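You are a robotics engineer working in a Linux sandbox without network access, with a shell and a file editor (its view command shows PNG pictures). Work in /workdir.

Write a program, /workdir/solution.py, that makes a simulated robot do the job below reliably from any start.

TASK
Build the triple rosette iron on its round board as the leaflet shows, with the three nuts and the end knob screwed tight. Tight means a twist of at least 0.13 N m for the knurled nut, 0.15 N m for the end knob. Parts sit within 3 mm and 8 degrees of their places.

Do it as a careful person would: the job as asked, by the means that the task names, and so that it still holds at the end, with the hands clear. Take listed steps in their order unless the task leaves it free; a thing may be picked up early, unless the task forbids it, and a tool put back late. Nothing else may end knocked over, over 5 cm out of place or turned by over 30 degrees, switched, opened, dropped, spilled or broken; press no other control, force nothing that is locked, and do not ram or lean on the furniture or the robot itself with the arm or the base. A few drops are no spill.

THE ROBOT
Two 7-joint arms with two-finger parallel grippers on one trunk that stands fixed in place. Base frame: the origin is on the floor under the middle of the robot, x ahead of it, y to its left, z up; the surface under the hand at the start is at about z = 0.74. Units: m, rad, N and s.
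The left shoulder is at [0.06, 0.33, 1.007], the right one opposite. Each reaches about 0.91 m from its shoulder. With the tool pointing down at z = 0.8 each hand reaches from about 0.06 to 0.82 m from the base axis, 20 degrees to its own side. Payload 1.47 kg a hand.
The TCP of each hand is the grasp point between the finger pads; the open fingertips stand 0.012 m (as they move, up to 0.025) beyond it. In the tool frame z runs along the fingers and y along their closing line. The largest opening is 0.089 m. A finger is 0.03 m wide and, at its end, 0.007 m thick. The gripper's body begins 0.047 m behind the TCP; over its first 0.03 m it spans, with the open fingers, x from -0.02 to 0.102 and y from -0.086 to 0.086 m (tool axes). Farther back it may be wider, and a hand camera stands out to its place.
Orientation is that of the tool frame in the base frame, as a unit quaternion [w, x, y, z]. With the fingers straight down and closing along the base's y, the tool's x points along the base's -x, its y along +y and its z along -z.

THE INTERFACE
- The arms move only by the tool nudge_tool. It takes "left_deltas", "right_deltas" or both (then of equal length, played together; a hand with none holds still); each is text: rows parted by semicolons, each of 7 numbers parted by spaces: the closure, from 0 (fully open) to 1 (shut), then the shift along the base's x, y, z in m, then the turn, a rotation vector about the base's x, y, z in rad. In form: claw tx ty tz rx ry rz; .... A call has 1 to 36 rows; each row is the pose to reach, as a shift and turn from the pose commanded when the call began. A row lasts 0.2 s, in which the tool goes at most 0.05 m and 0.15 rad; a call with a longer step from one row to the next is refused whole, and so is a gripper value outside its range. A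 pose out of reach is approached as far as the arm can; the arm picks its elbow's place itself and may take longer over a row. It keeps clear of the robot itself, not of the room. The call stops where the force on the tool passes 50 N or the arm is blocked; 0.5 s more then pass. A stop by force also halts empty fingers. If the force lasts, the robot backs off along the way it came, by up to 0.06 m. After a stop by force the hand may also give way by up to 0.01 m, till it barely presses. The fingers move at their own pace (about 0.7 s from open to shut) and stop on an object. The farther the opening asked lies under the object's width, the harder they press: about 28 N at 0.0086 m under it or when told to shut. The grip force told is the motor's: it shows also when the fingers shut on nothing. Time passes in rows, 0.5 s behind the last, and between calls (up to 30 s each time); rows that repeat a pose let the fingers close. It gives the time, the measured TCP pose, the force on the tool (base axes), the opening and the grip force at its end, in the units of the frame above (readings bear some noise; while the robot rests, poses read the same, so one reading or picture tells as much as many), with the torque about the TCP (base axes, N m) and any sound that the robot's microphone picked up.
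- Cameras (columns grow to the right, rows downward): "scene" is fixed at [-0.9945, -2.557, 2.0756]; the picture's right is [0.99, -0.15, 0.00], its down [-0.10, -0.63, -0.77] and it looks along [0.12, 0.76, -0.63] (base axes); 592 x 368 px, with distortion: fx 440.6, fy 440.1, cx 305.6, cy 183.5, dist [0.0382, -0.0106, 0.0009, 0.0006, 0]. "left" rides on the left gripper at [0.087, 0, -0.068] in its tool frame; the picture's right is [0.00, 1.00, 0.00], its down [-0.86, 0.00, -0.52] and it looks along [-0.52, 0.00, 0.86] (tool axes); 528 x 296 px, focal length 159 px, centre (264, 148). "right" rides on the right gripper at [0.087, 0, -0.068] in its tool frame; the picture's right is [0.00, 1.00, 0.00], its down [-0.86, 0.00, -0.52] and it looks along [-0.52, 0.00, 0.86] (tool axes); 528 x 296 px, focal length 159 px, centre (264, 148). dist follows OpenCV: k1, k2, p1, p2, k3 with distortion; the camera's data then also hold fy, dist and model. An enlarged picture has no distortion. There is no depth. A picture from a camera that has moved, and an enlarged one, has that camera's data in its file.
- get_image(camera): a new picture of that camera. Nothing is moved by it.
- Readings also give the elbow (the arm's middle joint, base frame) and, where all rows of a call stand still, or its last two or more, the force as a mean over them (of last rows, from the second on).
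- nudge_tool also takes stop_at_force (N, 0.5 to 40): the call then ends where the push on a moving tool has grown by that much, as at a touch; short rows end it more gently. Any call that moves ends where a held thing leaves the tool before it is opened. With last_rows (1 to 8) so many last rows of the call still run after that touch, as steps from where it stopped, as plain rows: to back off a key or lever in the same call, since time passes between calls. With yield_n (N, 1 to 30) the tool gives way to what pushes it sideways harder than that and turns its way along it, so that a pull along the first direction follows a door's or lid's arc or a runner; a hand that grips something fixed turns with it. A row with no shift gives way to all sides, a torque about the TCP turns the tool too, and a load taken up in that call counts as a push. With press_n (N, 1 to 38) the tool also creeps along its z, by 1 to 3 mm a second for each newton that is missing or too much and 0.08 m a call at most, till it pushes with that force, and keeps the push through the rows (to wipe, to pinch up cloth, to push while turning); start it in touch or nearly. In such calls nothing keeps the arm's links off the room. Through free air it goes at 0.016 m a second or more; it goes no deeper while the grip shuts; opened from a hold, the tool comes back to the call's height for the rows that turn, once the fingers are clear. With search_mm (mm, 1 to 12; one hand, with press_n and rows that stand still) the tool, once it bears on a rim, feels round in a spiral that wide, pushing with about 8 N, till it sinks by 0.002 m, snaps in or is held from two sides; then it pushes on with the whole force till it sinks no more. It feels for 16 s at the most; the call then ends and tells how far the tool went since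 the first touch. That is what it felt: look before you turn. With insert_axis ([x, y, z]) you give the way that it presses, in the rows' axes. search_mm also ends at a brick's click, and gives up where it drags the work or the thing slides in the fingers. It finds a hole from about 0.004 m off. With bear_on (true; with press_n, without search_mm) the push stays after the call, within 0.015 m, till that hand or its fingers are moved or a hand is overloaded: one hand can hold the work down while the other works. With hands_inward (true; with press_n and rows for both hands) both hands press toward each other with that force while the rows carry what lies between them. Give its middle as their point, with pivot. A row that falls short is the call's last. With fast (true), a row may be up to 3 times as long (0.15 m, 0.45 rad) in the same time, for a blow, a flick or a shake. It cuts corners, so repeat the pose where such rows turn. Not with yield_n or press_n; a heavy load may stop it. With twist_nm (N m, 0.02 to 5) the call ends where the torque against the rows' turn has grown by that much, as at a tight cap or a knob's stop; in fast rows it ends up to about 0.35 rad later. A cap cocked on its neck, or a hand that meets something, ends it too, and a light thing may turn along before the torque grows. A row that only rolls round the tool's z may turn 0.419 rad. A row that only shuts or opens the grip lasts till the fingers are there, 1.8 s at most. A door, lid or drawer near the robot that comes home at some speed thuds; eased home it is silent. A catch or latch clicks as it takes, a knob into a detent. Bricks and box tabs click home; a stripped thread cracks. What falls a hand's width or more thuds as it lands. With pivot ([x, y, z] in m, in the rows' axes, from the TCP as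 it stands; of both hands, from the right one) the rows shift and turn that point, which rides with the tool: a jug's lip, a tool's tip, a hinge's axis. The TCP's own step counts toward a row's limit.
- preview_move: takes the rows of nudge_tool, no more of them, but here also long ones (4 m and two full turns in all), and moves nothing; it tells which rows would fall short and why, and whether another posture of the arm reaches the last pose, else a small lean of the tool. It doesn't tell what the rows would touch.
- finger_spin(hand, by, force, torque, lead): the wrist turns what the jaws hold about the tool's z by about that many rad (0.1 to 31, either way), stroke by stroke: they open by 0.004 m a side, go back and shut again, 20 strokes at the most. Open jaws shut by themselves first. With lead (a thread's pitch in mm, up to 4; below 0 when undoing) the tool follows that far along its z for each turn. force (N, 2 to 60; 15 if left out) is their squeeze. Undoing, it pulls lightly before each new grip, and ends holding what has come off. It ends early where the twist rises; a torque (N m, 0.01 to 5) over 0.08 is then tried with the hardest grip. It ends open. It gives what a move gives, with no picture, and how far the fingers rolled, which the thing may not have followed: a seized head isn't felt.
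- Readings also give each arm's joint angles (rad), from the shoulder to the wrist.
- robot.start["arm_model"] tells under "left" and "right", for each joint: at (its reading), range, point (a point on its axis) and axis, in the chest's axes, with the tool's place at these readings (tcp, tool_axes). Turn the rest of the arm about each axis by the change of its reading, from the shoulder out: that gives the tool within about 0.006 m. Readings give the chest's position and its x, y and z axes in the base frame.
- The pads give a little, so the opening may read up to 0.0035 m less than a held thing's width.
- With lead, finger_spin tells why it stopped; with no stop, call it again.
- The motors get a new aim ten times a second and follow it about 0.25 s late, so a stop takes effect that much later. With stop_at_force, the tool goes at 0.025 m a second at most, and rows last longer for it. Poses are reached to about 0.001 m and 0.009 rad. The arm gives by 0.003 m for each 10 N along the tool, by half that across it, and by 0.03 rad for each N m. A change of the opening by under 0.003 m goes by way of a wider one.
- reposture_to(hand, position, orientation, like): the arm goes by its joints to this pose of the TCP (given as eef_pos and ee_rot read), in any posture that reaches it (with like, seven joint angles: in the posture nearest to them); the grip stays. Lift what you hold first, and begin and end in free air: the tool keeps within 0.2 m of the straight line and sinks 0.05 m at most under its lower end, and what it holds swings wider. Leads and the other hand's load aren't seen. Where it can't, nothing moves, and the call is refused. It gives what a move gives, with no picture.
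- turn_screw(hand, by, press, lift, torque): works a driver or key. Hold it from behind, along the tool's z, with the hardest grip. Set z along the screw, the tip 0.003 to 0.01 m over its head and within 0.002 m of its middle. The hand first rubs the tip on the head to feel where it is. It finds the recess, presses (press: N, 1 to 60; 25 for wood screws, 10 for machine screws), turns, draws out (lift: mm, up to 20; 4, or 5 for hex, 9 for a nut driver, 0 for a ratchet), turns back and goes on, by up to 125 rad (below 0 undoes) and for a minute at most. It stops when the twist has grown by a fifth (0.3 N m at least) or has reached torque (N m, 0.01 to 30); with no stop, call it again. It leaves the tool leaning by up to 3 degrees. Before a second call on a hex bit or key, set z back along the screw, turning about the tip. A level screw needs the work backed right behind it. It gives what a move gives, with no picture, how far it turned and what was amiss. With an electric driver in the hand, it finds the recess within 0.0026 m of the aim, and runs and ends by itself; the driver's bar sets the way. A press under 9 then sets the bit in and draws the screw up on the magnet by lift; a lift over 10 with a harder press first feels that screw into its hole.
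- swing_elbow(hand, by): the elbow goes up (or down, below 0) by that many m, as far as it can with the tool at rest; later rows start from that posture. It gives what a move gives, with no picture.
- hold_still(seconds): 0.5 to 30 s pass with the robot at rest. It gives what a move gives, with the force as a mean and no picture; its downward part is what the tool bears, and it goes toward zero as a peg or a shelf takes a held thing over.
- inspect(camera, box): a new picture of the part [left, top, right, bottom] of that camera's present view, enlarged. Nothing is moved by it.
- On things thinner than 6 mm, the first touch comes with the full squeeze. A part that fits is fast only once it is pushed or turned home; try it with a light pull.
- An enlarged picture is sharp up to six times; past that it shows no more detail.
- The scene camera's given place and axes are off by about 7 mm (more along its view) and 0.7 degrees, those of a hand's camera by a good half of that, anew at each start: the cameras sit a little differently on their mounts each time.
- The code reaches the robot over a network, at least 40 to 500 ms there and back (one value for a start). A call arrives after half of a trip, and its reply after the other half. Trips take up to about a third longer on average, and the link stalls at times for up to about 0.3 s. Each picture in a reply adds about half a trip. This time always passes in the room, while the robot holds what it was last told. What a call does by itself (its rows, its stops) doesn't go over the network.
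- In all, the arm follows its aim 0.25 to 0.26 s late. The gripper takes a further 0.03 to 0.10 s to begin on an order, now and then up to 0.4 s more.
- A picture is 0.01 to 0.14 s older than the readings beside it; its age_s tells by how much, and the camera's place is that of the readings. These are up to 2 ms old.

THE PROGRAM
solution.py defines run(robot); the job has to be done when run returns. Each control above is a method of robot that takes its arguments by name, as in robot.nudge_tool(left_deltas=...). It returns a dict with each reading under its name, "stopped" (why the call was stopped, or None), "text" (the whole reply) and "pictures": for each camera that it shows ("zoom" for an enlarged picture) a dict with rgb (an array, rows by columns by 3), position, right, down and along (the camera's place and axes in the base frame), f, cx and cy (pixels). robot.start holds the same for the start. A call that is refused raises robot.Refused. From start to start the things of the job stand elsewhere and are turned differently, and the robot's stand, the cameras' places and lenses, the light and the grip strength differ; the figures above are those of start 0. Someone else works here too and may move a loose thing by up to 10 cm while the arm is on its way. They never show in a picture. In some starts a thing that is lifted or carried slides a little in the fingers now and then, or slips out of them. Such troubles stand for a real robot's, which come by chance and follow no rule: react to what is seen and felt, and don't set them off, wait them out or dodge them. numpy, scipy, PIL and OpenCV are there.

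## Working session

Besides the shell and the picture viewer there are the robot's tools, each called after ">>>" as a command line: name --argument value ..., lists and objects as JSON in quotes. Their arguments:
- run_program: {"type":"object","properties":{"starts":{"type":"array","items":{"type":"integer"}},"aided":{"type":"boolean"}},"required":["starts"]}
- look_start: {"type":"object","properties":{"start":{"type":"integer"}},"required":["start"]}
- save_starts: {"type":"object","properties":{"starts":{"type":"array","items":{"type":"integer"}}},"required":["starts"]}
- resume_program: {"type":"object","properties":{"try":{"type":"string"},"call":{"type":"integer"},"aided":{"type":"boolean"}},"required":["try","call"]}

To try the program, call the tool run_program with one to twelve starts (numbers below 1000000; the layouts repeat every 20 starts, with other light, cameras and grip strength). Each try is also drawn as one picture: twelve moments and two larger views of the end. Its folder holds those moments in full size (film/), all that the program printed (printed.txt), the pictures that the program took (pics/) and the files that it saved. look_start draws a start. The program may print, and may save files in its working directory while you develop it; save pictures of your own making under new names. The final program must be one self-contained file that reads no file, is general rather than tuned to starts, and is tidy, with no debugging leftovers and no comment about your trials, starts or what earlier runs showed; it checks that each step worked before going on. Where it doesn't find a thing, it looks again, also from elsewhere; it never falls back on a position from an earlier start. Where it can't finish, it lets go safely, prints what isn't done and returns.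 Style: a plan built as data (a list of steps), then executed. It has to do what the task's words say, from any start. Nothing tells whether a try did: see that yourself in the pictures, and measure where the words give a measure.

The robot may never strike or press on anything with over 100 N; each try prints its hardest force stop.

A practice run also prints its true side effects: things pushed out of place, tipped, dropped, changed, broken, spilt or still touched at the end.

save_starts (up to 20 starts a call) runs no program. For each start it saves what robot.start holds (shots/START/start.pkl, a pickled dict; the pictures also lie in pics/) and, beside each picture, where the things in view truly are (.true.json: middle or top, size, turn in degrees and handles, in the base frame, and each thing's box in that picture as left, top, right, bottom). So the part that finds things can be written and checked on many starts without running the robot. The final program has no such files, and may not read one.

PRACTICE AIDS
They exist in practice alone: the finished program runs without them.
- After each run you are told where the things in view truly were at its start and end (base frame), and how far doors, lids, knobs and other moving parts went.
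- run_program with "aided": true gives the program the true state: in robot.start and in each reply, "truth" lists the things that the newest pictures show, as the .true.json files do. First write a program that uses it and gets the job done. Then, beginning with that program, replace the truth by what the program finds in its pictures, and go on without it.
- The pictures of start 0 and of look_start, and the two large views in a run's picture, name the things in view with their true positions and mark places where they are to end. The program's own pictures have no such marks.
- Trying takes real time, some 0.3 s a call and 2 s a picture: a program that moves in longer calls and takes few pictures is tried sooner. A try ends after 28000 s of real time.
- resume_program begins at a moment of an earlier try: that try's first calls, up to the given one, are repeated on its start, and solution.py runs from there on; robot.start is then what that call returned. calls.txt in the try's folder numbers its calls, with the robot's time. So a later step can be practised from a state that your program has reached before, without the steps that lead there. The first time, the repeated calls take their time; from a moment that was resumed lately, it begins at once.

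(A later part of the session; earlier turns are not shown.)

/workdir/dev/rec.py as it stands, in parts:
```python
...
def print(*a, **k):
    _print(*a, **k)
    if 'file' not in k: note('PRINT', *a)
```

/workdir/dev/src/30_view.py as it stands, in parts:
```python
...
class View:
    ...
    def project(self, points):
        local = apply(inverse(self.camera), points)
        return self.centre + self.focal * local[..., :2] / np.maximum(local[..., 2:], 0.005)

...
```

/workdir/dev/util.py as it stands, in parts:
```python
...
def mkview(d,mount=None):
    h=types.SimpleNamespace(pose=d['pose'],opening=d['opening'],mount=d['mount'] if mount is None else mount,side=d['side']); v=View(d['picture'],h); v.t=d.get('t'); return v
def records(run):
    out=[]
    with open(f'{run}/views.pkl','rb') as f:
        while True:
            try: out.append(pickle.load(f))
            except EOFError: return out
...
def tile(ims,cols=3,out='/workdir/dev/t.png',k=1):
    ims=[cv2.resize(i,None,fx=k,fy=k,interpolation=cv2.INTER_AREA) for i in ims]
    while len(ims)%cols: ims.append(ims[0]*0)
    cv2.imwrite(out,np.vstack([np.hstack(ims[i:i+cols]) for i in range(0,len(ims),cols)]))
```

```bash
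cd /workdir; cat dev/src/60_bench.py
```

```text
# ------------------------------------------------------------------ getting about and finding things

SURVEYS = [{"left": (0.05, 0.22, 0.39), "right": (-0.12, -0.29, -0.46, -0.62)},
           {"left": (-0.03, 0.14, 0.31), "right": (-0.04, -0.21, -0.38, -0.54)}]
# Yaw from the arm's direction, lean, distance, and how far the camera aims beside the board's middle.
CALIBRATION_VIEWS = [(1.8, 0.0, 0.2, 0.0), (1.9, 0.5, 0.19, 0.05), (3.1, 0.0, 0.17, -0.03),
                     (3.2, 0.5, 0.3, 0.0), (4.4, 0.4, 0.2, -0.06), (4.5, 0.0, 0.25, 0.06)]
# How a held part may have moved: it slides down, or else it was pushed along the fingers.
IN_FINGERS = [(1 * MM, 0.5 * MM, 8 * MM, 0.01, 0.03, 0.03), (9 * MM, 0.5 * MM, 9 * MM, 0.01, 0.18, 0.06)]
MARGIN = 0.022


def seen_from(point, yaw, lean, distance):
    """The tool's pose whose camera looks at the point from that distance."""
    pose = tool_pose((0, 0, 0), yaw, lean)
    return shifted(pose, *point - apply(pose @ NOMINAL_MOUNT, (0, 0, distance)))


class Bench:
    """The two hands and what they know of the table. One hand works while the other is parked."""

    def __init__(self, robot):
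        self.hands = [Hand(robot, side) for side in ("left", "right")]
        self.scene = Scene(table=0.74)
        self.board, self.overview = self.scene.board, []

    def lift_needed(self, hand, pose):
        return self.scene.lift_needed(hand.points_with_load(pose), MARGIN, [hand.held])

    def cleared(self, hand, pose):
        """The pose, raised clear of all things and drawn within reach."""
        for _ in range(2):
            pose = hand.drawn_in(shifted(pose, z=self.lift_needed(hand, pose)))
        return pose

    def route(self, hand, goal):
        """A path to the goal that rises as far as the things in between ask for."""
        line = [hand.unbent(pose) for pose in [hand.pose] + hand.line(hand.pose, goal, hand.yaw_change(goal), 0.03)]
        heights = ndimage.maximum_filter1d([self.cleared(hand, pose)[2, 3] for pose in line], 3)
        heights = np.minimum(np.maximum.accumulate(heights), np.maximum.accumulate(heights[::-1])[::-1])
        corners = [hand.pose] + [shifted(pose, z=height - pose[2, 3]) for pose, height in zip(line, heights)] + [goal]
        path = [hand.drawn_in(pose) for start, end in zip(corners, corners[1:]) for pose in hand.line(start, end, step=0.025)]
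        return thinned([hand.pose] + path, 0.025 if hand.held else 0.042)

    def unwind(self, hand):
        """Bring an arm that has wound itself up back to its usual posture, high up ahead of its shoulder."""
        if hand.wound_up():
            note("UNWIND", hand.side, hand.joints)
            ahead = tool_pose((*hand.shoulder[:2] + (0.42, 0), self.scene.table + 0.36), np.pi)
            hand.raise_elbow()
            with contextlib.suppress(Trouble):
                hand.go(self.route(hand, hand.unbent(shifted(hand.pose, *(ahead - hand.pose)[:3, 3]))))
            if hand.pose[2, 3] > self.scene.table + 0.28:
                hand.reposture(ahead)
            note("unwound", hand.pose[:3, 3], hand.joints)

    def park(self, hand):
        parked = tool_pose((0.28, 0.48 * hand.outward, 1.1), hand.outward * np.pi / 2)
        if apart(hand.pose, parked) > 0.05:
            self.unwind(hand)
            hand.go(self.route(hand, parked))

    def travel(self, hand, goal):
        """Go to the goal over all things; if it lies down among them, feel the way there."""
        for other in self.hands:
            if other is not hand:
                self.park(other)
        self.unwind(hand)
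        depth = self.lift_needed(hand, goal)
        above = shifted(goal, z=depth) if depth > 0.01 else goal
        hand.go(self.route(hand, hand.drawn_in(above)))
        if above is not goal:
            hand.go([hand.drawn_in(pose) for pose in hand.line(above, goal, step=0.02)], stop_at_force=8)

    def rise(self, hand, height):
        """Go straight up to this height over the table."""
        goal = shifted(hand.pose, z=max(0, self.scene.table + height - hand.pose[2, 3]))
        hand.go([hand.drawn_in(pose) for pose in hand.line(hand.pose, goal, step=0.025)])

    def scan(self, strips):
        """Views of the table, strip by strip."""
        for hand in self.hands:
            for y in strips[hand.side]:
                self.travel(hand, tool_pose((0.52, y + 0.05 * hand.outward, 1.07), hand.outward * np.pi / 2, 0.35))
                yield from [hand.look([(x, y + side, self.scene.table) for x in half for side in (-0.15, 0.15)])
                            for half in ((0.16, 0.68), (0.46, 0.98))]

    def survey(self):
        """Look over the table, and again from other places while parts are missing."""
        self.overview = []
        for hand in self.hands:
            self.rise(hand, 0.3)
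        for strips in SURVEYS:
            self.overview += self.scan(strips)
            self.scene.find_missing(self.overview)
            self.scene.map_clutter(self.overview)
            if not self.scene.missing():
                return
        raise Trouble("not found: " + ", ".join(part.shape.name for part in self.scene.missing()))

    def view_of(self, points, turn, lean, distance):
        """A view of these points, taken by the nearer arm from a side that is turned from its direction."""
        centre = points.mean(0)
        hand = min(self.hands, key=lambda hand: np.linalg.norm(hand.shoulder - centre))
        yaw = hand.azimuth(upright(*centre)) + turn
        self.travel(hand, self.cleared(hand, hand.unbent(seen_from(centre, yaw, lean, distance))))
        if not hand.held and hand.closure:
            hand.set_opening(FULL_OPENING, rest=3)
        return hand.look(points)

    def find_again(self, part):
        """Look for a part around its last place, then all over the table, and see from close by how it stands or lies."""
        kind = part.shape.kind
        for hand in self.hands:
            self.rise(hand, 0.22)
        around = kind.box(upright(*part.last_place[:2], self.scene.table), 0.13)
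        nearby = (self.view_of(around, turn, 0.35, 0.34) for turn in (3.1, 2.0, 4.2))
        for view in itertools.chain(nearby, *map(self.scan, SURVEYS)):
            for shape, place in self.scene.strays([view], kind)[:1]:
                part.shape, part.pose = shape, place
                try:
                    views = [self.view_of(shape.box(place, 0.018), turn, 0.15, 0.16 + kind.radius) for turn in (2.1, 3.1, 4.1)]
                finally:
                    part.pose = None
                for shape, pose in self.scene.strays(views, kind):
                    if apart(pose, place) < 0.03:
                        self.scene.put(part, shape, pose)
                        note("found again", views[0].index, shape.name, shape.tilt, pose[:3, 3], yaw_of(pose))
                        return
        raise GaveUp(f"the {kind.name} is nowhere to be found")

    def calibrate(self):
        """Find the cameras' mounts, the board and the table's height together, from views of the board's outlines."""
        board, matches = self.board, []
        for hand in self.hands[::-1]:
            for turn, lean, distance, beside in CALIBRATION_VIEWS:
                yaw = hand.azimuth(board.pose) + turn
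                aim = board.pose[:3, 3] + (*beside * direction(yaw + 1), BOARD_TOP)
                self.travel(hand, self.cleared(hand, seen_from(aim, yaw, lean, distance)))
                view = hand.look(BOARD.box(board.pose, -0.01))
                pose, quality = track(view, BOARD, board.pose, (0.012, 0.012, 0.012, 0.01, 0.01, 0.06))
                note("calibration view", view.index, quality)
                if quality > 0.6:
                    points, pixels, normals, weights = match_edges(view, edges_at(BOARD.rows, pose), 1.5)
                    matches.append((view, apply(inverse(pose), points), pixels, normals, weights))
        if any(sum(match[0].hand is hand for match in matches) < 4 for hand in self.hands):
            raise Moved(board)
        start = board.pose

        def misfit(values):
            for hand, change in zip(self.hands, values[4:].reshape(2, 6)):
                hand.mount = NOMINAL_MOUNT @ make_pose(change[:3], change[3:])
            board.pose = start @ upright(*values[:4])
            return np.concatenate([((view.project(apply(board.pose, points)) - pixels) * normals).sum(1)
                                   for view, points, pixels, normals, _ in matches])

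        values, weights = np.zeros(16), np.concatenate([match[4] for match in matches])
        spread = np.array([0.02, 0.02, 0.003, 0.1] + [0.005, 0.005, 0.01, 0.01, 0.01, 0.01] * 2)
        for tolerance in (30, 3, 1):
            values = solve(misfit, values, spread, 0.05 * weights, tolerance)
        error = np.sqrt(np.average(np.minimum(misfit(values) ** 2, 9), weights=weights))
        note("calibration", len(matches), error, 1000 * values, board.pose[:3, 3], yaw_of(board.pose))
        if error > 1:
            misfit(np.zeros(16))
            raise Moved(board)
        self.scene.table = board.pose[2, 3]
        for part in self.scene.parts[1:]:
            guess = shifted(part.pose, z=self.scene.table - part.pose[2, 3])
            part.pose, _ = track(part.seen_in, part.shape, guess, (0.012, 0.012, 0, 0, 0, 0.05))
        self.scene.map_clutter(self.overview)

    def measure(self, hand, part, spread):
        """Measure a loose part where it should stand."""
        view = hand.look(part.shape.box(part.pose, 0.004 + spread))
        pose, quality = track(view, part.shape, part.pose, (spread, spread, 0, 0, 0, spread / part.shape.radius / 2))
        note("measure", view.index, part.shape.name, quality, pose[:3, 3], yaw_of(pose), 1000 * apart(pose, part.pose))
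        if quality < 0.75 * part.shape.least_quality:
            raise Moved(part)
        part.pose = pose

    def measure_board(self, hand):
        """Measure the board by its free outlines and by the moulds and the stem on it."""
        rows = [edges_at(part.shape.rows, part.seat) for part in self.scene.fitted() if part.shape.period]
        shape = replace(BOARD, rows=np.vstack(rows + MARKS[len(rows):]))
        view = hand.look(shape.box(self.board.pose, -0.005))
        for spread in (3 * MM, 12 * MM):
            pose, quality = track(view, shape, self.board.pose, (spread, spread, 0, 0, 0, 13 * spread))
            note("board", view.index, quality, pose[:3, 3], yaw_of(pose), 1000 * (pose - self.board.pose)[:2, 3])
            if quality > 0.3:
                return self.scene.set_board(pose)
        raise Trouble("the board is not to be made out") if self.scene.fitted() else Moved(self.board)

    def measure_held(self, hand):
        """Measure the part in the fingers, in case it has slid."""
        shape, guess = hand.held.shape, hand.pose @ hand.inside
        view = hand.look(shape.box(guess, 0.008))
        pads = upright(*apply(hand.pose, (0, 0, 0.015)), yaw_of(hand.pose))
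        fits = [track(view, shape, guess, spread, pads, firmness=3) for spread in IN_FINGERS]
        pose, quality = fits[fits[1][1] > fits[0][1] + 0.1]
        note("held", view.index, fits[0][1], fits[1][1], 1000 * (inverse(hand.pose) @ pose - hand.inside)[:3, 3], rotvec_between(hand.inside, inverse(hand.pose) @ pose))
        if quality > 0.35:
            hand.inside = inverse(hand.pose) @ pose

    def measure_fitted(self, hand, part, above=0.0):
        """How a part lies off its seat, or off a place that far above it, in the seat's frame; None if it is not there."""
        seat = shifted(self.board.pose @ part.seat, z=above)
        view = hand.look(part.shape.box(seat, 0.006))
        pose, quality = track(view, part.shape, seat, (2 * MM, 2 * MM, 4 * MM, 0, 0, 0.006 / part.shape.radius))
        offset = inverse(seat) @ pose
        note("fitted", view.index, part.shape.name, quality, 1000 * offset[:3, 3], np.degrees(yaw_of(offset)))
        return offset if quality > 0.28 else None
```

```bash
cd /workdir; cat dev/src/70_job.py
```

```text
# ------------------------------------------------------------------ the job

# `seat` is a part's pose on the board, `entry` the height at which it meets the pegs, studs or rod.
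Place = namedtuple("Place", "shape seat entry")
# `pose` is the tool's in the part's frame, `sweep` the poses through which it tips the part from there.
Grip = namedtuple("Grip", "cost width pose sweep", defaults=[()])
Way = namedtuple("Way", "cost hand grip")
YAWS = np.arange(24) * TURN / 24
LEANS = (0.0, 0.3, 0.55, -0.3, -0.5, 0.85)
LEAN_RANGE = (-0.55, 1.1)  # beyond it the gripper's body meets the table
CROSSING = 0.85  # how far an arm turns toward the other side to set a part down
HOVER = 0.04
PAD = 0.015  # half a finger's width
ATTEMPTS = 9


def standing_grip(shape, yaw, lean):
    """The grip of a part from above; leaning, the fingertips take a low one near their lower corner."""
    aside = 0.01 * lean * (shape.hold < 0.01)
    height = max(shape.hold + 0.006 * abs(np.tan(lean)), 0.0035 + (PAD - abs(aside)) * abs(np.sin(lean)))
    return tool_pose((0, 0, height), yaw, lean) @ upright(aside, 0, -fingertip(shape.width))


def carrying_grips(shape, off_centre):
    """Grips that keep a part as it stands or lies; off its centre, they can take it from close to other things."""
    lying = shape.tilt and shape.period
    sides = [(shape.width, upright(yaw=yaw)) for yaw in ((0, np.pi) if lying else YAWS)]
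    if shape.tilt == np.pi / 2 and shape.kind.height < 0.03:
        middle = shape.kind.height / 2 - np.mean(shape.barrel)
        sides += [(shape.kind.height, upright(middle, yaw=yaw)) for yaw in (-np.pi / 2, np.pi / 2)]
    for width, side in sides:
        for lean in LEANS:
            yield Grip(6 * abs(lean) + 3 * (not 0 <= lean < 0.6), width, side @ standing_grip(shape, 0, lean))
        for aside in (-0.009, 0.009) * off_centre:
            yield Grip(4, width, side @ standing_grip(shape, 0, 0) @ upright(aside))


def tipping_grips(shape, tilt):
    """Grips from which the hand's lean tips a fallen part to that tilt."""
    stages = [shape.tilted(stage) for stage in np.linspace(shape.tilt, tilt, 5)]
    before, after = (apply(stages[end].rest, (0, 0, np.mean(shape.barrel)))[2] for end in (0, -1))
    aside = np.linspace(-0.008, 0.008, 17)
    for yaw, change in ((0, tilt - shape.tilt), (np.pi, shape.tilt - tilt)):
        for lean in np.linspace(LEAN_RANGE[0] - min(change, 0), LEAN_RANGE[1] - max(change, 0), 5):
            depths = [(height - PAD * abs(np.sin(angle)) + aside * np.sin(angle)) / np.cos(angle)
                      for height, angle in ((before - 0.002, lean), (after + 0.002, lean + change))]
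            depth = np.minimum(*depths).clip(max=0.01) - 0.01 * np.abs(aside)
            grip = tool_pose((0, 0, before), yaw, lean) @ upright(aside[depth.argmax()], 0, depth.max() - fingertip(shape.width))
            bite = depth.max() + np.ptp(shape.barrel) / 2 * abs(grip[:3, 2] @ shape.rest[:3, 2])
            for turn in ([0] if shape.period else YAWS) if bite > 0.003 else []:
                poses = [upright(yaw=turn) @ stage.rest @ inverse(shape.rest) @ grip for stage in stages]
                yield Grip(500 * max(0, 0.006 - bite) + 2 * abs(lean) + 4 * tilt, shape.width, poses[0], poses[1:])


def over(part, grip, gap):
    """The tool's pose over a grip, with the fingertips that far above the part."""
    tips = apply(grip.pose, (0, 0, fingertip(grip.width)))[2]
    return shifted(part.pose @ grip.pose, z=part.shape.height - tips + gap)


class Job(Bench):
    """Carries out the steps, and tries again after a mishap."""

    def __init__(self, robot):
        super().__init__(robot)
        self.mishaps = []

    # -- choosing how to take and to place a part

    def room(self, hand, pose, opening, without):
        return self.scene.clearance(hand.points(pose, opening), without)

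    def strain(self, hand, pose):
        """How awkward a pose is: a turned or straight wrist, a stretched arm, or an attitude that has led to a mishap."""
        repeats = sum(other is hand and np.linalg.norm(rotvec_between(old, pose)) < 0.4 for other, old in self.mishaps)
        posture = hand.posture(pose)
        return abs(hand.roll_at(pose)) + 20 * max(0, 0.05 - posture.spare) + 4 * max(0, 0.5 - posture.bend) + 3 * repeats

    def placing(self, hand, part, inside, place):
        """The best way for a hand to put a part, held like this, in its place: (cost, seat), or None."""
        shape, board = part.shape, self.board.pose
        if shape.thread and tilt_of(inside) > 0.25:
            return None
        turns = np.arange(0, TURN - 0.01, shape.period) if shape.period else YAWS
        passed, span, spare_roll = [part, self.board], shape.stroke, 0.6
        if shape is NUT:
            toward_rod = yaw_of(place.seat) - yaw_of(place.seat @ inverse(inside))
            turns = toward_rod + np.array([NUT_WINDOW[1], -NUT_WINDOW[0]])
            passed, spare_roll = passed + self.scene.fitted(), 0.04
        best = None
        for turn in turns:
            seat = turned(place.seat, turn)
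            tool = board @ seat @ inverse(inside)
            poses = [turned(tool, -angle) for angle in np.unique(np.linspace(0, span, 4))]
            above = shifted(tool, z=place.entry - seat[2, 3] + 0.025)
            if all(hand.reaches(pose, spare_roll) for pose in poses + [above]):
                cost = self.strain(hand, turned(above, -span / 2))
                if best is None or cost < best[0]:
                    room = min(self.room(hand, pose, shape.width + 0.012, passed) for pose in poses)
                    cost += 150 * max(0, 0.02 - room)
                    if room > 0.001 and (best is None or cost < best[0]):
                        best = cost, seat
        return best

    def best_way(self, part, grips, place=None):
        """The best hand and grip, if a place is given one that serves to put the part there; None if there is none."""
        options = []
        for hand, grip in itertools.product(self.hands, grips):
            poses = [part.pose @ pose for pose in (grip.pose, *grip.sweep)]
            if all(hand.reaches(pose) for pose in poses + [over(part, grip, HOVER)]):
                crossing = max(0, -hand.outward * part.pose[1, 3])
                options.append((grip.cost + max(self.strain(hand, pose) for pose in poses) + 3 * crossing, hand, grip, poses))
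        best = Way(np.inf, None, None)
        for cost, hand, grip, poses in sorted(options, key=lambda option: option[0]):
            if cost >= best.cost:
                break
            room = min(self.room(hand, pose, grip.width + 0.02, [part]) for pose in poses[::2])
            cost += 200 * max(0, 0.02 - room)
            if room > 0.003 and cost < best.cost:
                placing = self.placing(hand, part, inverse(grip.pose), place) if place else (0, None)
                if placing and cost + placing[0] < best.cost:
                    best = Way(cost + placing[0], hand, grip)
        return best if best.hand else None

    def taking(self, part, place=None):
        """The best way to take a part and carry it."""
        return self.best_way(part, carrying_grips(part.shape, off_centre=not place), place)

    def tipping(self, part):
        """The best way to tip a fallen part toward upright where it lies."""
        shape = part.shape
        tilts = [rest + shape.slack for rest in (0, *shape.rests) if 0 < shape.tilt - rest < 1.6]
        return self.best_way(part, [grip for tilt in tilts for grip in tipping_grips(shape, tilt)])

    def spots_for(self, hand, way_on):
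        """Free poses on the table for the held part, from which `way_on(part)` finds a way: (cost, pose)."""
        part = hand.held
        spots = [upright(*spot, self.scene.table) for spot in self.scene.free_spots(part)]
        spots = [spot for spot in spots if hand.outward * hand.azimuth(spot) > -CROSSING]
        for spot in spots[2 * len(self.mishaps):][:100]:
            for turn in (2.3, 3.9, 1.6, 4.7, np.pi):
                part.pose = turned(spot, hand.azimuth(spot) + turn - yaw_of(inverse(hand.inside)))
                tool = part.pose @ inverse(hand.inside)
                if (all(hand.reaches(shifted(tool, z=z)) for z in (0, 0.06))
                        and self.room(hand, tool, hand.width + 0.012, [part]) > MARGIN):
                    if way := way_on(part):
                        yield way.cost + self.strain(hand, tool), part.pose
                    if not part.shape.tilt:
                        break

    # -- handling

    def pick(self, part, hand, grip):
        note("grasp", part.shape.name, hand.side, yaw_of(part.pose @ grip.pose), round(np.arcsin(grip.pose[2, 0]), 2), grip.width)
        self.travel(hand, over(part, grip, HOVER))
        hand.set_opening(grip.width + 0.02)
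        self.measure(hand, part, 0.012)
        hand.move(over(part, grip, 0.012))
        self.measure(hand, part, 0.003)
        hand.settle(over(part, grip, 0.012))
        goal = part.pose @ grip.pose
        if hand.lower(hand.pose[2, 3] - goal[2, 3], 5):
            raise Trouble(f"the fingers met something beside the {part.shape.name}")
        hand.set_opening(max(0, grip.width - 0.009), rest=4)
        note("grip", hand.opening, hand.reply[hand.side + "_grip_force"], 1000 * (hand.pose - goal)[:3, 3])
        hand.width = grip.width
        try:
            if not hand.grips():
                raise Moved(part)
            self.measure(hand, part, 0.003)
        except (Moved, Trouble):
            hand.set_opening(grip.width + 0.02)
            raise
        hand.held, hand.inside = part, inverse(hand.pose) @ part.pose

    def set_aside(self, hand, way_on):
        """Put the held part down on a free spot of the table, from which there is a way on."""
        part, spots = hand.held, list(itertools.islice(self.spots_for(hand, way_on), 5))
        if not spots:
            raise Trouble(f"there is no free spot for the {part.shape.name}")
        part.pose = pose = min(spots, key=lambda spot: spot[0])[1]
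        note("set aside", part.shape.name, pose[:3, 3])
        self.travel(hand, shifted(pose @ inverse(hand.inside), z=0.025))
        hand.lower(0.03, 4)
        if (hand.pose @ hand.inside - pose)[2, 3] > 0.009:
            raise Trouble(f"the {part.shape.name} does not reach the table")
        hand.release()

    def tip_up(self, part):
        """Tip a fallen part toward upright; where there is no room for that, first move it to where there is."""
        if not any(hand.held for hand in self.hands):
            way = self.tipping(part) or self.taking(part)
            if not way:
                raise Trouble(f"no hand can take the fallen {part.shape.name}")
            _, hand, grip = way
            self.pick(part, hand, grip)
            if grip.sweep:
                note("tip", round(np.arcsin(grip.sweep[-1][2, 0]), 2))
                lifted = shifted(hand.pose @ inverse(grip.pose), z=0.008)
                corners = [hand.pose] + [lifted @ pose for pose in (grip.pose, *grip.sweep)]
                with contextlib.suppress(Trouble):
                    hand.go([pose for start, end in zip(corners, corners[1:]) for pose in hand.line(start, end)])
                hand.lower(0.012, 4)
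                hand.release()
        for hand in self.hands:
            if hand.held:
                self.set_aside(hand, self.tipping)
        part.lose()

    def restore(self):
        """Find what has moved, and stand up what has fallen over."""
        if self.board.lost:
            self.survey()
        for part in self.scene.parts[1:]:
            for _ in range(6):
                if part.lost:
                    self.find_again(part)
                if not part.shape.tilt:
                    break
                self.tip_up(part)
            else:
                raise GaveUp(f"the {part.shape.name} does not stay upright")

    def fetch(self, place):
        """Get the part for a place into a hand that can put it there, if need be by way of the table."""
        for _ in range(3):
            if not any(hand.held for hand in self.hands):
                loose = [part for part in self.scene.parts if part.shape is place.shape and part.seat is None]
                for aim in (place, None):
                    ways = [(*way, part) for part in loose if (way := self.taking(part, aim))]
                    if ways:
                        break
                else:
                    raise Trouble(f"no hand can take the {place.shape.name}")
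                _, hand, grip, part = min(ways, key=lambda way: way[0])
                self.pick(part, hand, grip)
            hand = next(hand for hand in self.hands if hand.held)
            if self.placing(hand, hand.held, hand.inside, place):
                return hand
            self.set_aside(hand, lambda part: self.taking(part, place))
        raise Trouble(f"no hand can put the {place.shape.name} in its place")

    def come_over(self, hand, part, inside, place):
        """Bring the hand over a place, and choose the part's seat there, where the wrist's true roll is known."""
        for there in (False, True):
            placing = self.placing(hand, part, inside, place)
            if not placing:
                raise Trouble(f"the {hand.side} hand cannot work at the {part.shape.name}'s place")
            if there:
                return placing[1]
            tool = shifted(self.board.pose @ placing[1] @ inverse(inside), z=place.entry - place.seat[2, 3] + 0.024)
            self.travel(hand, self.cleared(hand, hand.eased(turned(tool, -part.shape.stroke / 2))))

    def confirm(self, hand, part):
        """Look at a part that was let go, if need be from other sides, and make sure that it sits on its seat."""
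        for turn in (None, 3.1, 2.1, 4.1):
            if turn is None:
                hand.move(shifted(hand.pose, z=0.02))
            else:
                side = seen_from(part.pose[:3, 3], hand.azimuth(part.pose) + turn, 0.3, 0.2)
                self.travel(hand, self.cleared(hand, side))
                self.measure_board(hand)
            offset = self.measure_fitted(hand, part)
            if offset is not None and np.abs(offset[:3, 3]).max() < 0.0035 and abs(yaw_of(offset)) < 0.135:
                return True
        return False

    # -- the steps

    def fit(self, place):
        """Bring a part over its place and lower it until it rests; a threaded part stays in the fingers."""
        hand = self.fetch(place)
        part, depth = hand.held, place.entry - place.seat[2, 3]
        seat = self.come_over(hand, part, hand.inside, place)

        def tool_at(gap):
            return shifted(self.board.pose @ seat @ inverse(hand.inside), z=depth + gap)

        def shortfall():
            return (hand.pose @ hand.inside - self.board.pose @ seat)[2, 3] - part.shape.thread

        self.travel(hand, turned(tool_at(0.024), -part.shape.stroke / 2))
        self.measure_board(hand)
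        self.measure_held(hand)
        hand.settle(tool_at(0.003))
        hand.lower(depth + 0.008, 6)
        note("insert", 1000 * (hand.pose @ hand.inside - self.board.pose @ seat)[:3, 3], hand.force)
        if shortfall() > 0.0015:
            self.measure_held(hand)
        if (short := shortfall()) > 0.0028:
            hand.move(tool_at(0.01))
            raise Trouble(f"the {part.shape.name} stops {short / MM:.0f} mm too high")
        part.seat, part.pose = seat, self.board.pose @ seat
        if not part.shape.thread:
            hand.release()
            if not self.confirm(hand, part):
                part.seat = None
                raise Trouble(f"the {part.shape.name} does not sit on its seat")

    def strokes_for(self, part, place):
        """The strokes that turn a part on its thread; a hand that is not there yet is brought there."""
        shape = part.shape

        def home(seat, inside):
            return shifted(self.board.pose @ seat @ standing_grip(shape, yaw_of(inverse(inside)), 0), z=MM)

        for hand in self.hands:
            if hand.held:
                return Strokes(hand, home(part.seat, hand.inside), shape)
        inside = inverse(standing_grip(shape, 0, 0))
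        ways = [(*way, hand) for hand in self.hands if (way := self.placing(hand, part, inside, place))]
        if not ways:
            raise Trouble(f"no hand can turn the {shape.name}")
        hand = min(ways, key=lambda way: way[0])[2]
        seat = self.come_over(hand, part, inside, place)
        self.travel(hand, shifted(turned(home(seat, inside), -shape.stroke / 2), z=0.04))
        hand.set_opening(shape.width + 0.009)
        self.measure_board(hand)
        hand.settle(shifted(home(seat, inside), z=0.025))
        if hand.lower(0.025, 6):
            raise Trouble(f"the fingers met something beside the {shape.name}")
        return Strokes(hand, home(seat, inside), shape)

    def skew(self, hand, mould):
        """How far a mould is turned from its outline."""
        offset = self.measure_fitted(hand, mould) if mould else None
        return 0.0 if offset is None else yaw_of(offset) - 0.02

    def screw(self, place):
        """Run a nut or the knob down and tighten it. A nut drags its mould round, so that is set straight first."""
        shape, fitted = place.shape, self.scene.fitted()
        there = [part for part in fitted if apart(part.seat, place.seat) < MM]
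        if not any(part.shape is shape for part in there):
            self.fit(place)
            return self.screw(place)
        part = next(part for part in there if part.shape is shape)
        mould = next((part for part in there if part.shape in MOULDS), None)
        strokes = self.strokes_for(part, place)
        hand, snug = strokes.hand, False
        if hand.held:
            strokes.catch_thread()
            if self.measure_fitted(hand, part, shape.thread) is None:
                part.seat = None
                raise Moved(part)
            strokes.run_down(TURN * (shape.thread / PITCH - 1.2) - strokes.span)
        for _ in range(60):
            skew = self.skew(hand, mould)
            if snug and abs(skew) < 0.08:
                break
            if snug:
                strokes.turn_lightly(-strokes.span)
                snug = False
            elif abs(skew) > 0.05:
                strokes.turn_lightly(skew - 0.02)
            else:
                snug = strokes.turn_bearing(0.11, 0.007, 0.11)
        else:
            raise Trouble(f"the {shape.name}'s thread does not come to an end")
        if not any(strokes.turn_bearing(shape.torque + extra, 0.004, strokes.span / 16)
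                   for extra in (0.08, 0.08, 0.06, 0.045, 0.03)):
            raise Trouble(f"the {shape.name} does not get tight")
        hand.move(turned(strokes.home, -strokes.span / 2))
        if not (self.confirm(hand, part) and (not mould or self.confirm(hand, mould))):
            raise Trouble(f"the {shape.name} does not sit as it should")

    def carry_out(self, step):
        """Do a step. After a mishap, look for what has moved and go about it in another way."""
        self.mishaps = []
        for _ in range(ATTEMPTS):
            try:
                self.restore()
                return step.action(self, *step.arguments)
            except Moved as moved:
                print(f"{step.name}: {moved}")
                moved.part.lose()
            except Trouble as trouble:
                print(f"{step.name}: {trouble}")
                self.mishaps += [(hand, hand.pose) for hand in self.hands]
        raise GaveUp("it went wrong too often")

    def leave(self):
        """Stand down what is still held, and take both hands clear of the work."""
        for hand in self.hands:
            with contextlib.suppress(Moved, Trouble):
                if hand.held and hand.held.seat is None:
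                    self.set_aside(hand, self.taking)
            with contextlib.suppress(Moved, Trouble):
                if hand.held:
                    hand.lower(hand.pose[2, 3] - self.scene.table, 4)
                    hand.release()
                self.park(hand)


# ------------------------------------------------------------------ the plan

Step = namedtuple("Step", "name action arguments", defaults=[()])
STUD_TOP = BOARD_TOP + STUD_HEIGHT
STEM_BASE = BOARD_TOP + HUB_HEIGHT
ROD_TOP = STEM_BASE + STEM_HEIGHT
GUARD_BASE = STEM_BASE + COLLAR_HEIGHT
GRIP_BASE = GUARD_BASE + GUARD.height


def make_plan():
    """The leaflet's steps, in its order."""
    plan = [Step("find the parts", Job.survey), Step("calibrate the hand cameras on the board", Job.calibrate)]
    for shape, seat in zip(MOULDS, SEATS):
        plan.append(Step(f"set the {shape.name} in its outline", Job.fit, [Place(shape, seat, BOARD.height)]))
    plan.append(Step("set the stem over the three studs", Job.fit, [Place(STEM, upright(z=STEM_BASE), STUD_TOP)]))
    for shape, seat in zip(MOULDS, SEATS):
        place = Place(NUT, shifted(seat, z=HUB_HEIGHT + ARM_THICKNESS), STUD_TOP)
        plan.append(Step(f"screw a nut tight on the {shape.name}'s stud", Job.screw, [place]))
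    return plan + [
        Step("slide the heat guard down the rod", Job.fit, [Place(GUARD, upright(z=GUARD_BASE), ROD_TOP)]),
        Step("slide the wooden grip down the rod", Job.fit, [Place(GRIP, upright(z=GRIP_BASE), ROD_TOP)]),
        Step("screw the end knob tight on the rod", Job.screw, [Place(KNOB, upright(z=GRIP_BASE + GRIP.height), ROD_TOP)]),
    ]


def run(robot):
    job, plan = Job(robot), make_plan()
    try:
        while plan:
            job.carry_out(plan[0])
            print("done:", plan.pop(0).name)
    except GaveUp as reason:
        print(f"stopping, as {reason}; not done: " + "; ".join(step.name for step in plan))
    finally:
        job.leave()
```

```bash
cd /workdir; cut -c1-220 runs/031_start200/log.txt | sed -n 15,60p; echo; cut -c1-220 runs/031_start211/log.txt | sed -n 30,60p; ls runs/031_start200/film runs/031_start200/pics | head -40; cat dev/util.py
```

```text
[50 112s] done: calibrate the hand cameras on the board
[50 112s] grasp heart mould left -2.716 -0.0 0.006
[53 119s] measure 26 heart mould 0.8593 [0.6112 0.2286 0.7404] 3.0423 0.4082
[55 122s] measure 27 heart mould 0.8268 [0.611  0.2285 0.7404] 3.0415 0.2124
[59 130s] grip 0.0059 26.7 [-1.0593  0.5529  0.0136]
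[60 130s] measure 28 heart mould 0.8439 [0.6105 0.2295 0.7404] 3.0421 1.0729
[64 140s] board 29 0.8766 [0.5821 0.0149 0.7404] -0.027 [-0.1972 -0.3651]
[65 140s] held 30 0.5672 0.8527 [0.0916 0.0472 1.452 ] [-0.0005  0.0006 -0.0729]
[67 145s] stopped stopped in row 7 (left hand): the force on the tool changed by as much as was asked; the commanded pose now lies on the row's line, as far along as th
[67 145s] insert [ 1.0429 -0.2755 -0.0539] [-1.5   1.52  5.9 ]
[70 149s] fitted 31 heart mould 0.813 [ 1.0409 -0.1774 -0.0466] 0.7543
[70 149s] done: set the heart mould in its outline
[70 149s] grasp flower mould left -3.0124 -0.0 0.006
[73 157s] measure 32 flower mould 0.9917 [0.5606 0.3101 0.7404] 0.6528 0.371
[75 160s] measure 33 flower mould 0.9804 [0.561  0.3104 0.7404] 0.6512 0.5031
[82 173s] grip 0.0054 26.7 [-0.1236  0.0045 -0.1864]
[83 173s] measure 34 flower mould 1.0 [0.5606 0.3108 0.7404] 0.6529 0.5319
[86 181s] board 35 0.7527 [0.5828 0.0152 0.7404] -0.0256 [0.6703 0.3107]
[87 181s] held 36 0.9333 0.9333 [ 0.2608 -0.0346 -0.3319] [ 0.0004 -0.001  -0.0015]
[93 193s] stopped stopped in row 6 (left hand): the force on the tool changed by as much as was asked; the commanded pose now lies on the row's line, as far along as th
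[93 193s] insert [ 1.1924 -0.7301  0.3322] [-0.6  0.1  0.6]
[96 197s] fitted 37 flower mould 0.9802 [ 1.2382 -0.7698  0.2242] -0.0945
[96 197s] done: set the flower mould in its outline
[96 197s] grasp clover mould left 2.6355 -0.0 0.006
[99 202s] measure 38 clover mould 1.0 [0.4911 0.1806 0.7404] 0.5424 0.5225
[101 204s] measure 39 clover mould 0.9637 [0.4912 0.1807 0.7404] 0.542 0.0853
[108 218s] grip 0.0056 26.7 [-0.4543 -0.2643 -0.5864]
[109 218s] measure 40 clover mould 0.9796 [0.491  0.1805 0.7404] 0.5407 0.2289
[110 222s] LOST clover mould [0.5348 0.0398 0.8205] 0.0 stopped in row 13 (left hand): the held thing left the tool; the commanded pose is now the measured one
[110 222s] TROUBLE set the clover mould in its outline: the clover mould is not where it was
[182 357s] PRINT stopping, as the clover mould is nowhere to be found; not done: set the clover mould in its outline; set the stem over the three studs; screw a nut tight on the heart mould's stud; screw a nut tight on t

[78 141s] grip 0.0057 26.4 [-0.5544  0.8548 -0.1533]
[79 141s] measure 34 flower mould 1.0 [0.6763 0.2747 0.7401] 0.2527 1.0162
[82 150s] board 35 0.6333 [ 0.4962 -0.022   0.7401] 0.1792 [0.3696 0.0585]
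[83 150s] held 36 0.9545 0.9545 [ 0.2083 -0.0256 -0.269 ] [ 0.0002  0.0004 -0.0021]
[89 159s] stopped stopped in row 6 (left hand): the force on the tool changed by as much as was asked; the commanded pose now lies on the row's line, as far along as th
[89 159s] insert [ 1.236   0.1618 -0.0273] [-1.1  0.8  1.2]
[92 162s] fitted 37 flower mould 0.9717 [1.084  0.1405 0.3782] -0.4219
[92 162s] done: set the flower mould in its outline
[92 162s] grasp clover mould left 2.716 -0.0 0.006
[95 167s] measure 38 clover mould 0.9896 [0.3892 0.2099 0.7401] 0.8832 0.618
[97 169s] measure 39 clover mould 0.989 [0.3892 0.2102 0.7401] 0.8827 0.312
[101 177s] grip 0.0054 27.2 [ 0.6109  1.1049 -0.8533]
[102 177s] measure 40 clover mould 0.968 [0.3899 0.2114 0.7401] 0.8828 1.3819
[104 186s] LOST clover mould [ 0.4797 -0.0727  0.794 ] 0.0002 stopped in row 11 (left hand): the held thing left the tool; the commanded pose is now the measured one
[104 186s] TROUBLE set the clover mould in its outline: the clover mould is not where it was
[159 275s] PRINT stopping, as the clover mould is nowhere to be found; not done: set the clover mould in its outline; set the stem over the three studs; screw a nut tight on the heart mould's stud; screw a nut tight on t
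runs/031_start200/film:
00_0s.png
01_23s.png
02_63s.png
03_88s.png
04_109s.png
05_131s.png
06_147s.png
07_180s.png
08_212s.png
09_254s.png
10_308s.png
11_362s.png

runs/031_start200/pics:
000_left.json
000_left.png
000_right.json
000_right.png
000_scene.json
000_scene.png
006_zoom.json
006_zoom.png
007_zoom.json
007_zoom.png
010_zoom.json
010_zoom.png
011_zoom.json
011_zoom.png
013_zoom.json
013_zoom.png
014_zoom.json
014_zoom.png
018_zoom.json
018_zoom.png
019_zoom.json
019_zoom.png
022_zoom.json
022_zoom.png
023_zoom.json
import sys,pickle,types,json,glob,os
sys.path.insert(0,'/workdir/dev')
import numpy as np
np.set_printoptions(suppress=True,linewidth=170,precision=3)
S=types.ModuleType('S'); sys.modules['S']=S; exec(compile(''.join(open(f).read() for f in sorted(glob.glob('/workdir/dev/src/*.py'))),'src','exec'),S.__dict__)
globals().update({k:v for k,v in S.__dict__.items() if not k.startswith('__')})
def mkview(d,mount=None):
    h=types.SimpleNamespace(pose=d['pose'],opening=d['opening'],mount=d['mount'] if mount is None else mount,side=d['side']); v=View(d['picture'],h); v.t=d.get('t'); return v
def records(run):
    out=[]
    with open(f'{run}/views.pkl','rb') as f:
        while True:
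            try: out.append(pickle.load(f))
            except EOFError: return out
def views(run): return [mkview(d) for d in records(run)]
def truth(start):
    T={}
    for c in('scene','right','left'):
        for t in json.load(open(f'/workdir/shots/{start%20}/pics/000_{c}.true.json'))['things']: T[(t['name'],tuple(t['centre']))]=t
    return list(T.values())
NAMES={'rosette board':BOARD,'heart batter mould':HEART,'flower batter mould':FLOWER,'clover batter mould':CLOVER,'three-armed stem':STEM,'knurled nut':NUT,'heat guard':GUARD,'wooden grip':GRIP,'end knob':KNOB}
def draw(v,items,text='',k=1):
    im=cv2.resize(v.rgb[...,::-1],None,fx=k,fy=k,interpolation=cv2.INTER_CUBIC).copy()
    for shape,pose in items:
        px=v.project(apply(pose,shape.edges(v,pose)[:,:3])); ok=v.shows(px[None])[0]
        for p,o in zip(px,ok): cv2.circle(im,(int(p[0]*k*16-8),int(p[1]*k*16-8)),14,(0,0,255) if o else (255,0,0),-1,cv2.LINE_AA,4)
    cv2.putText(im,text,(3,14),0,.45,(0,255,255),1); return im
def tile(ims,cols=3,out='/workdir/dev/t.png',k=1):
    ims=[cv2.resize(i,None,fx=k,fy=k,interpolation=cv2.INTER_AREA) for i in ims]
    while len(ims)%cols: ims.append(ims[0]*0)
    cv2.imwrite(out,np.vstack([np.hstack(ims[i:i+cols]) for i in range(0,len(ims),cols)]))
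```

View /workdir/runs/031_start200/film.png

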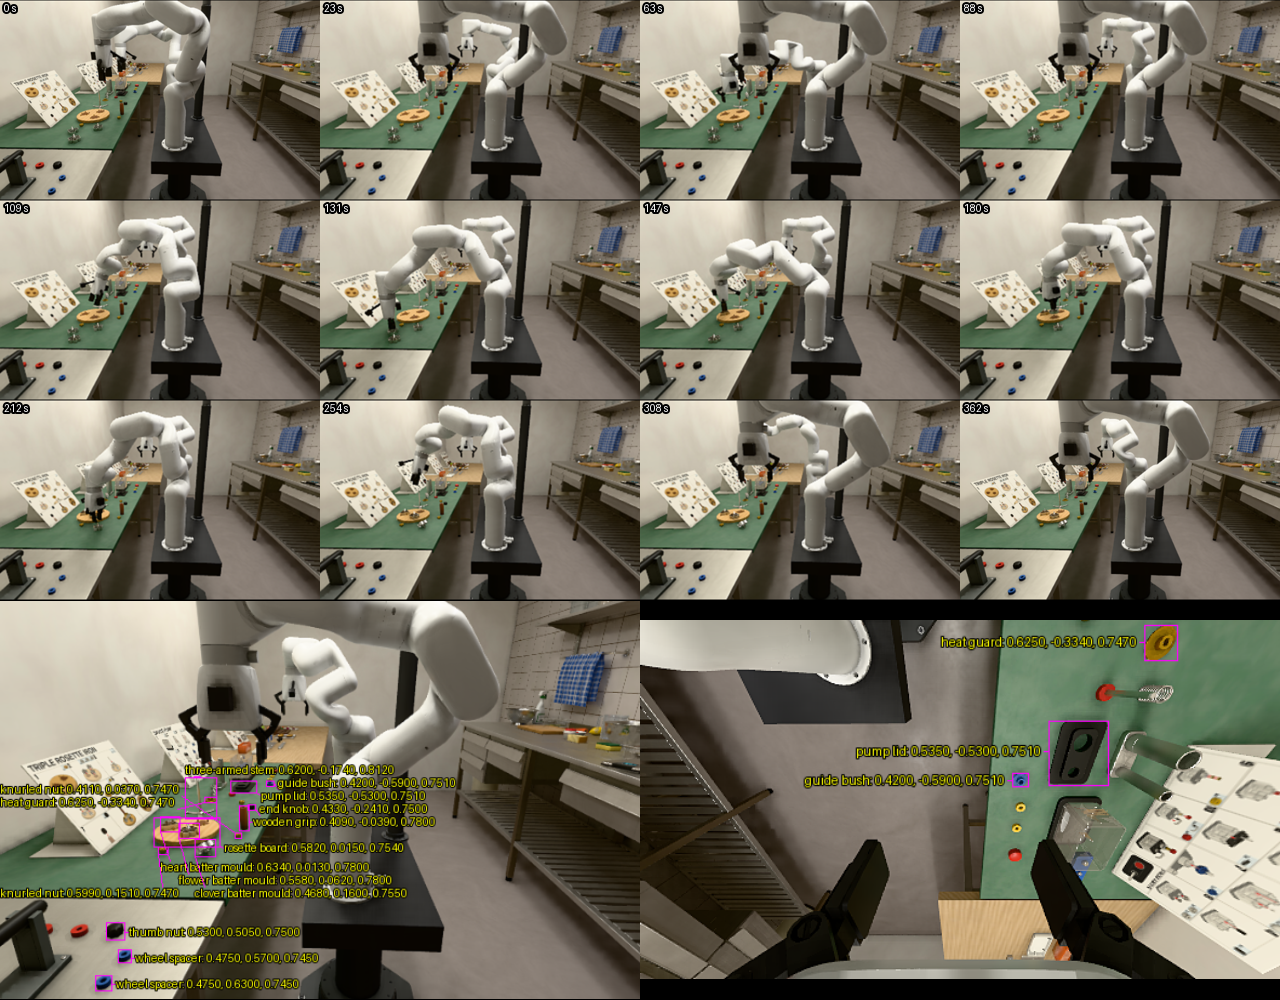

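```bash
cd /workdir/dev; cat > v1.py <<'E'
from util import *
ims=[]
for run,p in (('031_start200',(0.468,0.16,0.755)),('031_start211',(0.48,-0.075,0.788))):
    R=records('/workdir/runs/'+run)
    for i in (41,42,43):
        v=mkview(R[i]); px=v.project(np.array(p)); im=v.rgb[...,::-1]
        x,y=int(px[0]),int(px[1]); x=np.clip(x,60,im.shape[1]-60); y=np.clip(y,45,im.shape[0]-45)
        print(run,i,px,im.shape)
        ims.append(cv2.resize(im[y-45:y+45,x-60:x+60],None,fx=3.5,fy=3.5,interpolation=cv2.INTER_CUBIC))
tile(ims)
E
python v1.py; grep -n -A3 "^110\|^104" ../runs/031_start200/calls.txt | cut -c1-300 | head; grep -c . ../runs/031_start200/texts.txt
```

```text
031_start200 41 [209.94  266.188] (296, 528, 3)
031_start200 42 [281.069 175.482] (296, 528, 3)
031_start200 43 [263.346 184.518] (296, 528, 3)
031_start211 41 [266.016 167.918] (296, 528, 3)
031_start211 42 [265.786 165.714] (296, 528, 3)
031_start211 43 [264.719 170.444] (296, 528, 3)
104:104 209.7 s nudge_tool
105-105 211.4 s nudge_tool
106-106 213.1 s nudge_tool
107-107 215.8 s nudge_tool
--
110:110 222.2 s nudge_tool
111-111 224.5 s nudge_tool
112-112 226.1 s nudge_tool
113-113 228.7 s nudge_tool
2505
```

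View /workdir/dev/t.png

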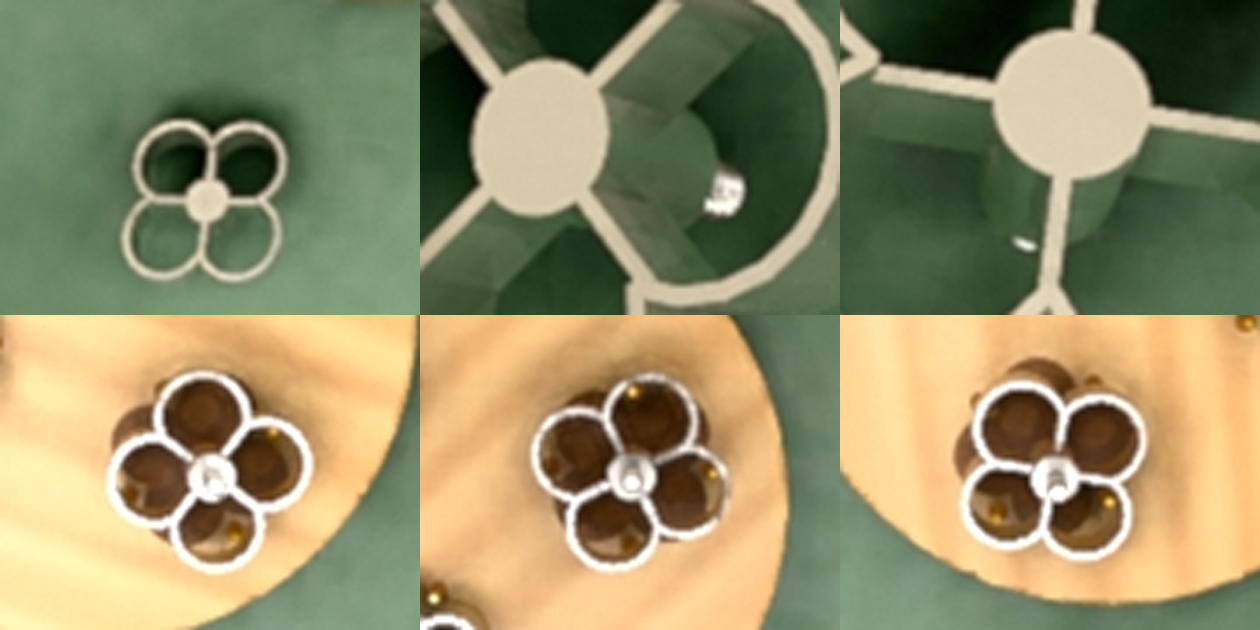

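```bash
cd /workdir; for f in runs/0{0,1,2,3}*_start*/log.txt; do case $f in runs/027*|runs/028*|runs/029*|runs/030*) continue;; esac; grep -H -E "LOST" $f | cut -c1-150; done; echo; for f in runs/024* runs/025* runs/026* runs/031*; do echo -n "$f grips: "; grep -c "\] grip " $f/log.txt; done; python -c "import mujoco" ; pip list 2>/dev/null | head -30
```

```text
runs/024_start121/log.txt:[95 172s] LOST flower mould [ 0.5544 -0.1191  0.8216] 0.0 stopped in row 10 (right hand): the held thing left the tool; the 
runs/024_start125/log.txt:[276 546s] LOST nut [ 0.5691 -0.0587  0.8642] 0.0136 stopped in row 3 (left hand): the held thing left the tool; the command
runs/024_start132/log.txt:[104 176s] LOST clover mould [0.4952 0.0774 0.8199] 0.0001 stopped in row 10 (left hand): the held thing left the tool; the 
runs/024_start132/log.txt:[411 794s] LOST nut [ 0.4359 -0.0346  0.8549] 0.0132 stopped in row 9 (right hand): the held thing left the tool; the comman
runs/025_start154/log.txt:[79 147s] LOST nut [ 0.4024 -0.2976  0.8593] 0.0133 stopped in row 7 (right hand): the held thing left the tool; the command
runs/025_start154/log.txt:[176 303s] LOST stem [ 0.5938 -0.2258  0.82  ] 0.0 stopped in row 5 (right hand): the held thing left the tool; the commande
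runs/026_start129/log.txt:[435 1010s] LOST nut [ 0.5473 -0.1261  0.8174] 0.013 stopped in row 10 (right hand): the held thing left the tool; the comma
runs/026_start134/log.txt:[130 235s] LOST stem [ 0.5748 -0.1785  0.8417] 0.0001 stopped in row 12 (right hand): the held thing left the tool; the comm
runs/031_start200/log.txt:[110 222s] LOST clover mould [0.5348 0.0398 0.8205] 0.0 stopped in row 13 (left hand): the held thing left the tool; the com
runs/031_start205/log.txt:[246 535s] LOST nut [ 0.443  -0.0588  0.8199] 0.0135 stopped in row 11 (left hand): the held thing left the tool; the comman
runs/031_start211/log.txt:[104 186s] LOST clover mould [ 0.4797 -0.0727  0.794 ] 0.0002 stopped in row 11 (left hand): the held thing left the tool; t

runs/024_start120 grips: 9
runs/024_start121 grips: 11
runs/024_start122 grips: 10
runs/024_start123 grips: 10
runs/024_start124 grips: 10
runs/024_start125 grips: 6
runs/024_start127 grips: 11
runs/024_start128 grips: 10
runs/024_start130 grips: 9
runs/024_start132 grips: 11
runs/025_start140 grips: 9
runs/025_start142 grips: 10
runs/025_start145 grips: 12
runs/025_start147 grips: 9
runs/025_start152 grips: 11
runs/025_start154 grips: 9
runs/026_start126 grips: 10
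runs/026_start129 grips: 8
runs/026_start131 grips: 9
runs/026_start133 grips: 10
runs/026_start134 grips: 12
runs/026_start135 grips: 11
runs/026_start136 grips: 11
runs/026_start137 grips: 9
runs/026_start138 grips: 10
runs/026_start139 grips: 10
runs/031_start200 grips: 3
runs/031_start201 grips: 10
runs/031_start202 grips: 10
runs/031_start203 grips: 10
runs/031_start204 grips: 11
runs/031_start205 grips: 11
runs/031_start207 grips: 11
runs/031_start208 grips: 11
runs/031_start211 grips: 3
runs/031_start217 grips: 11
```

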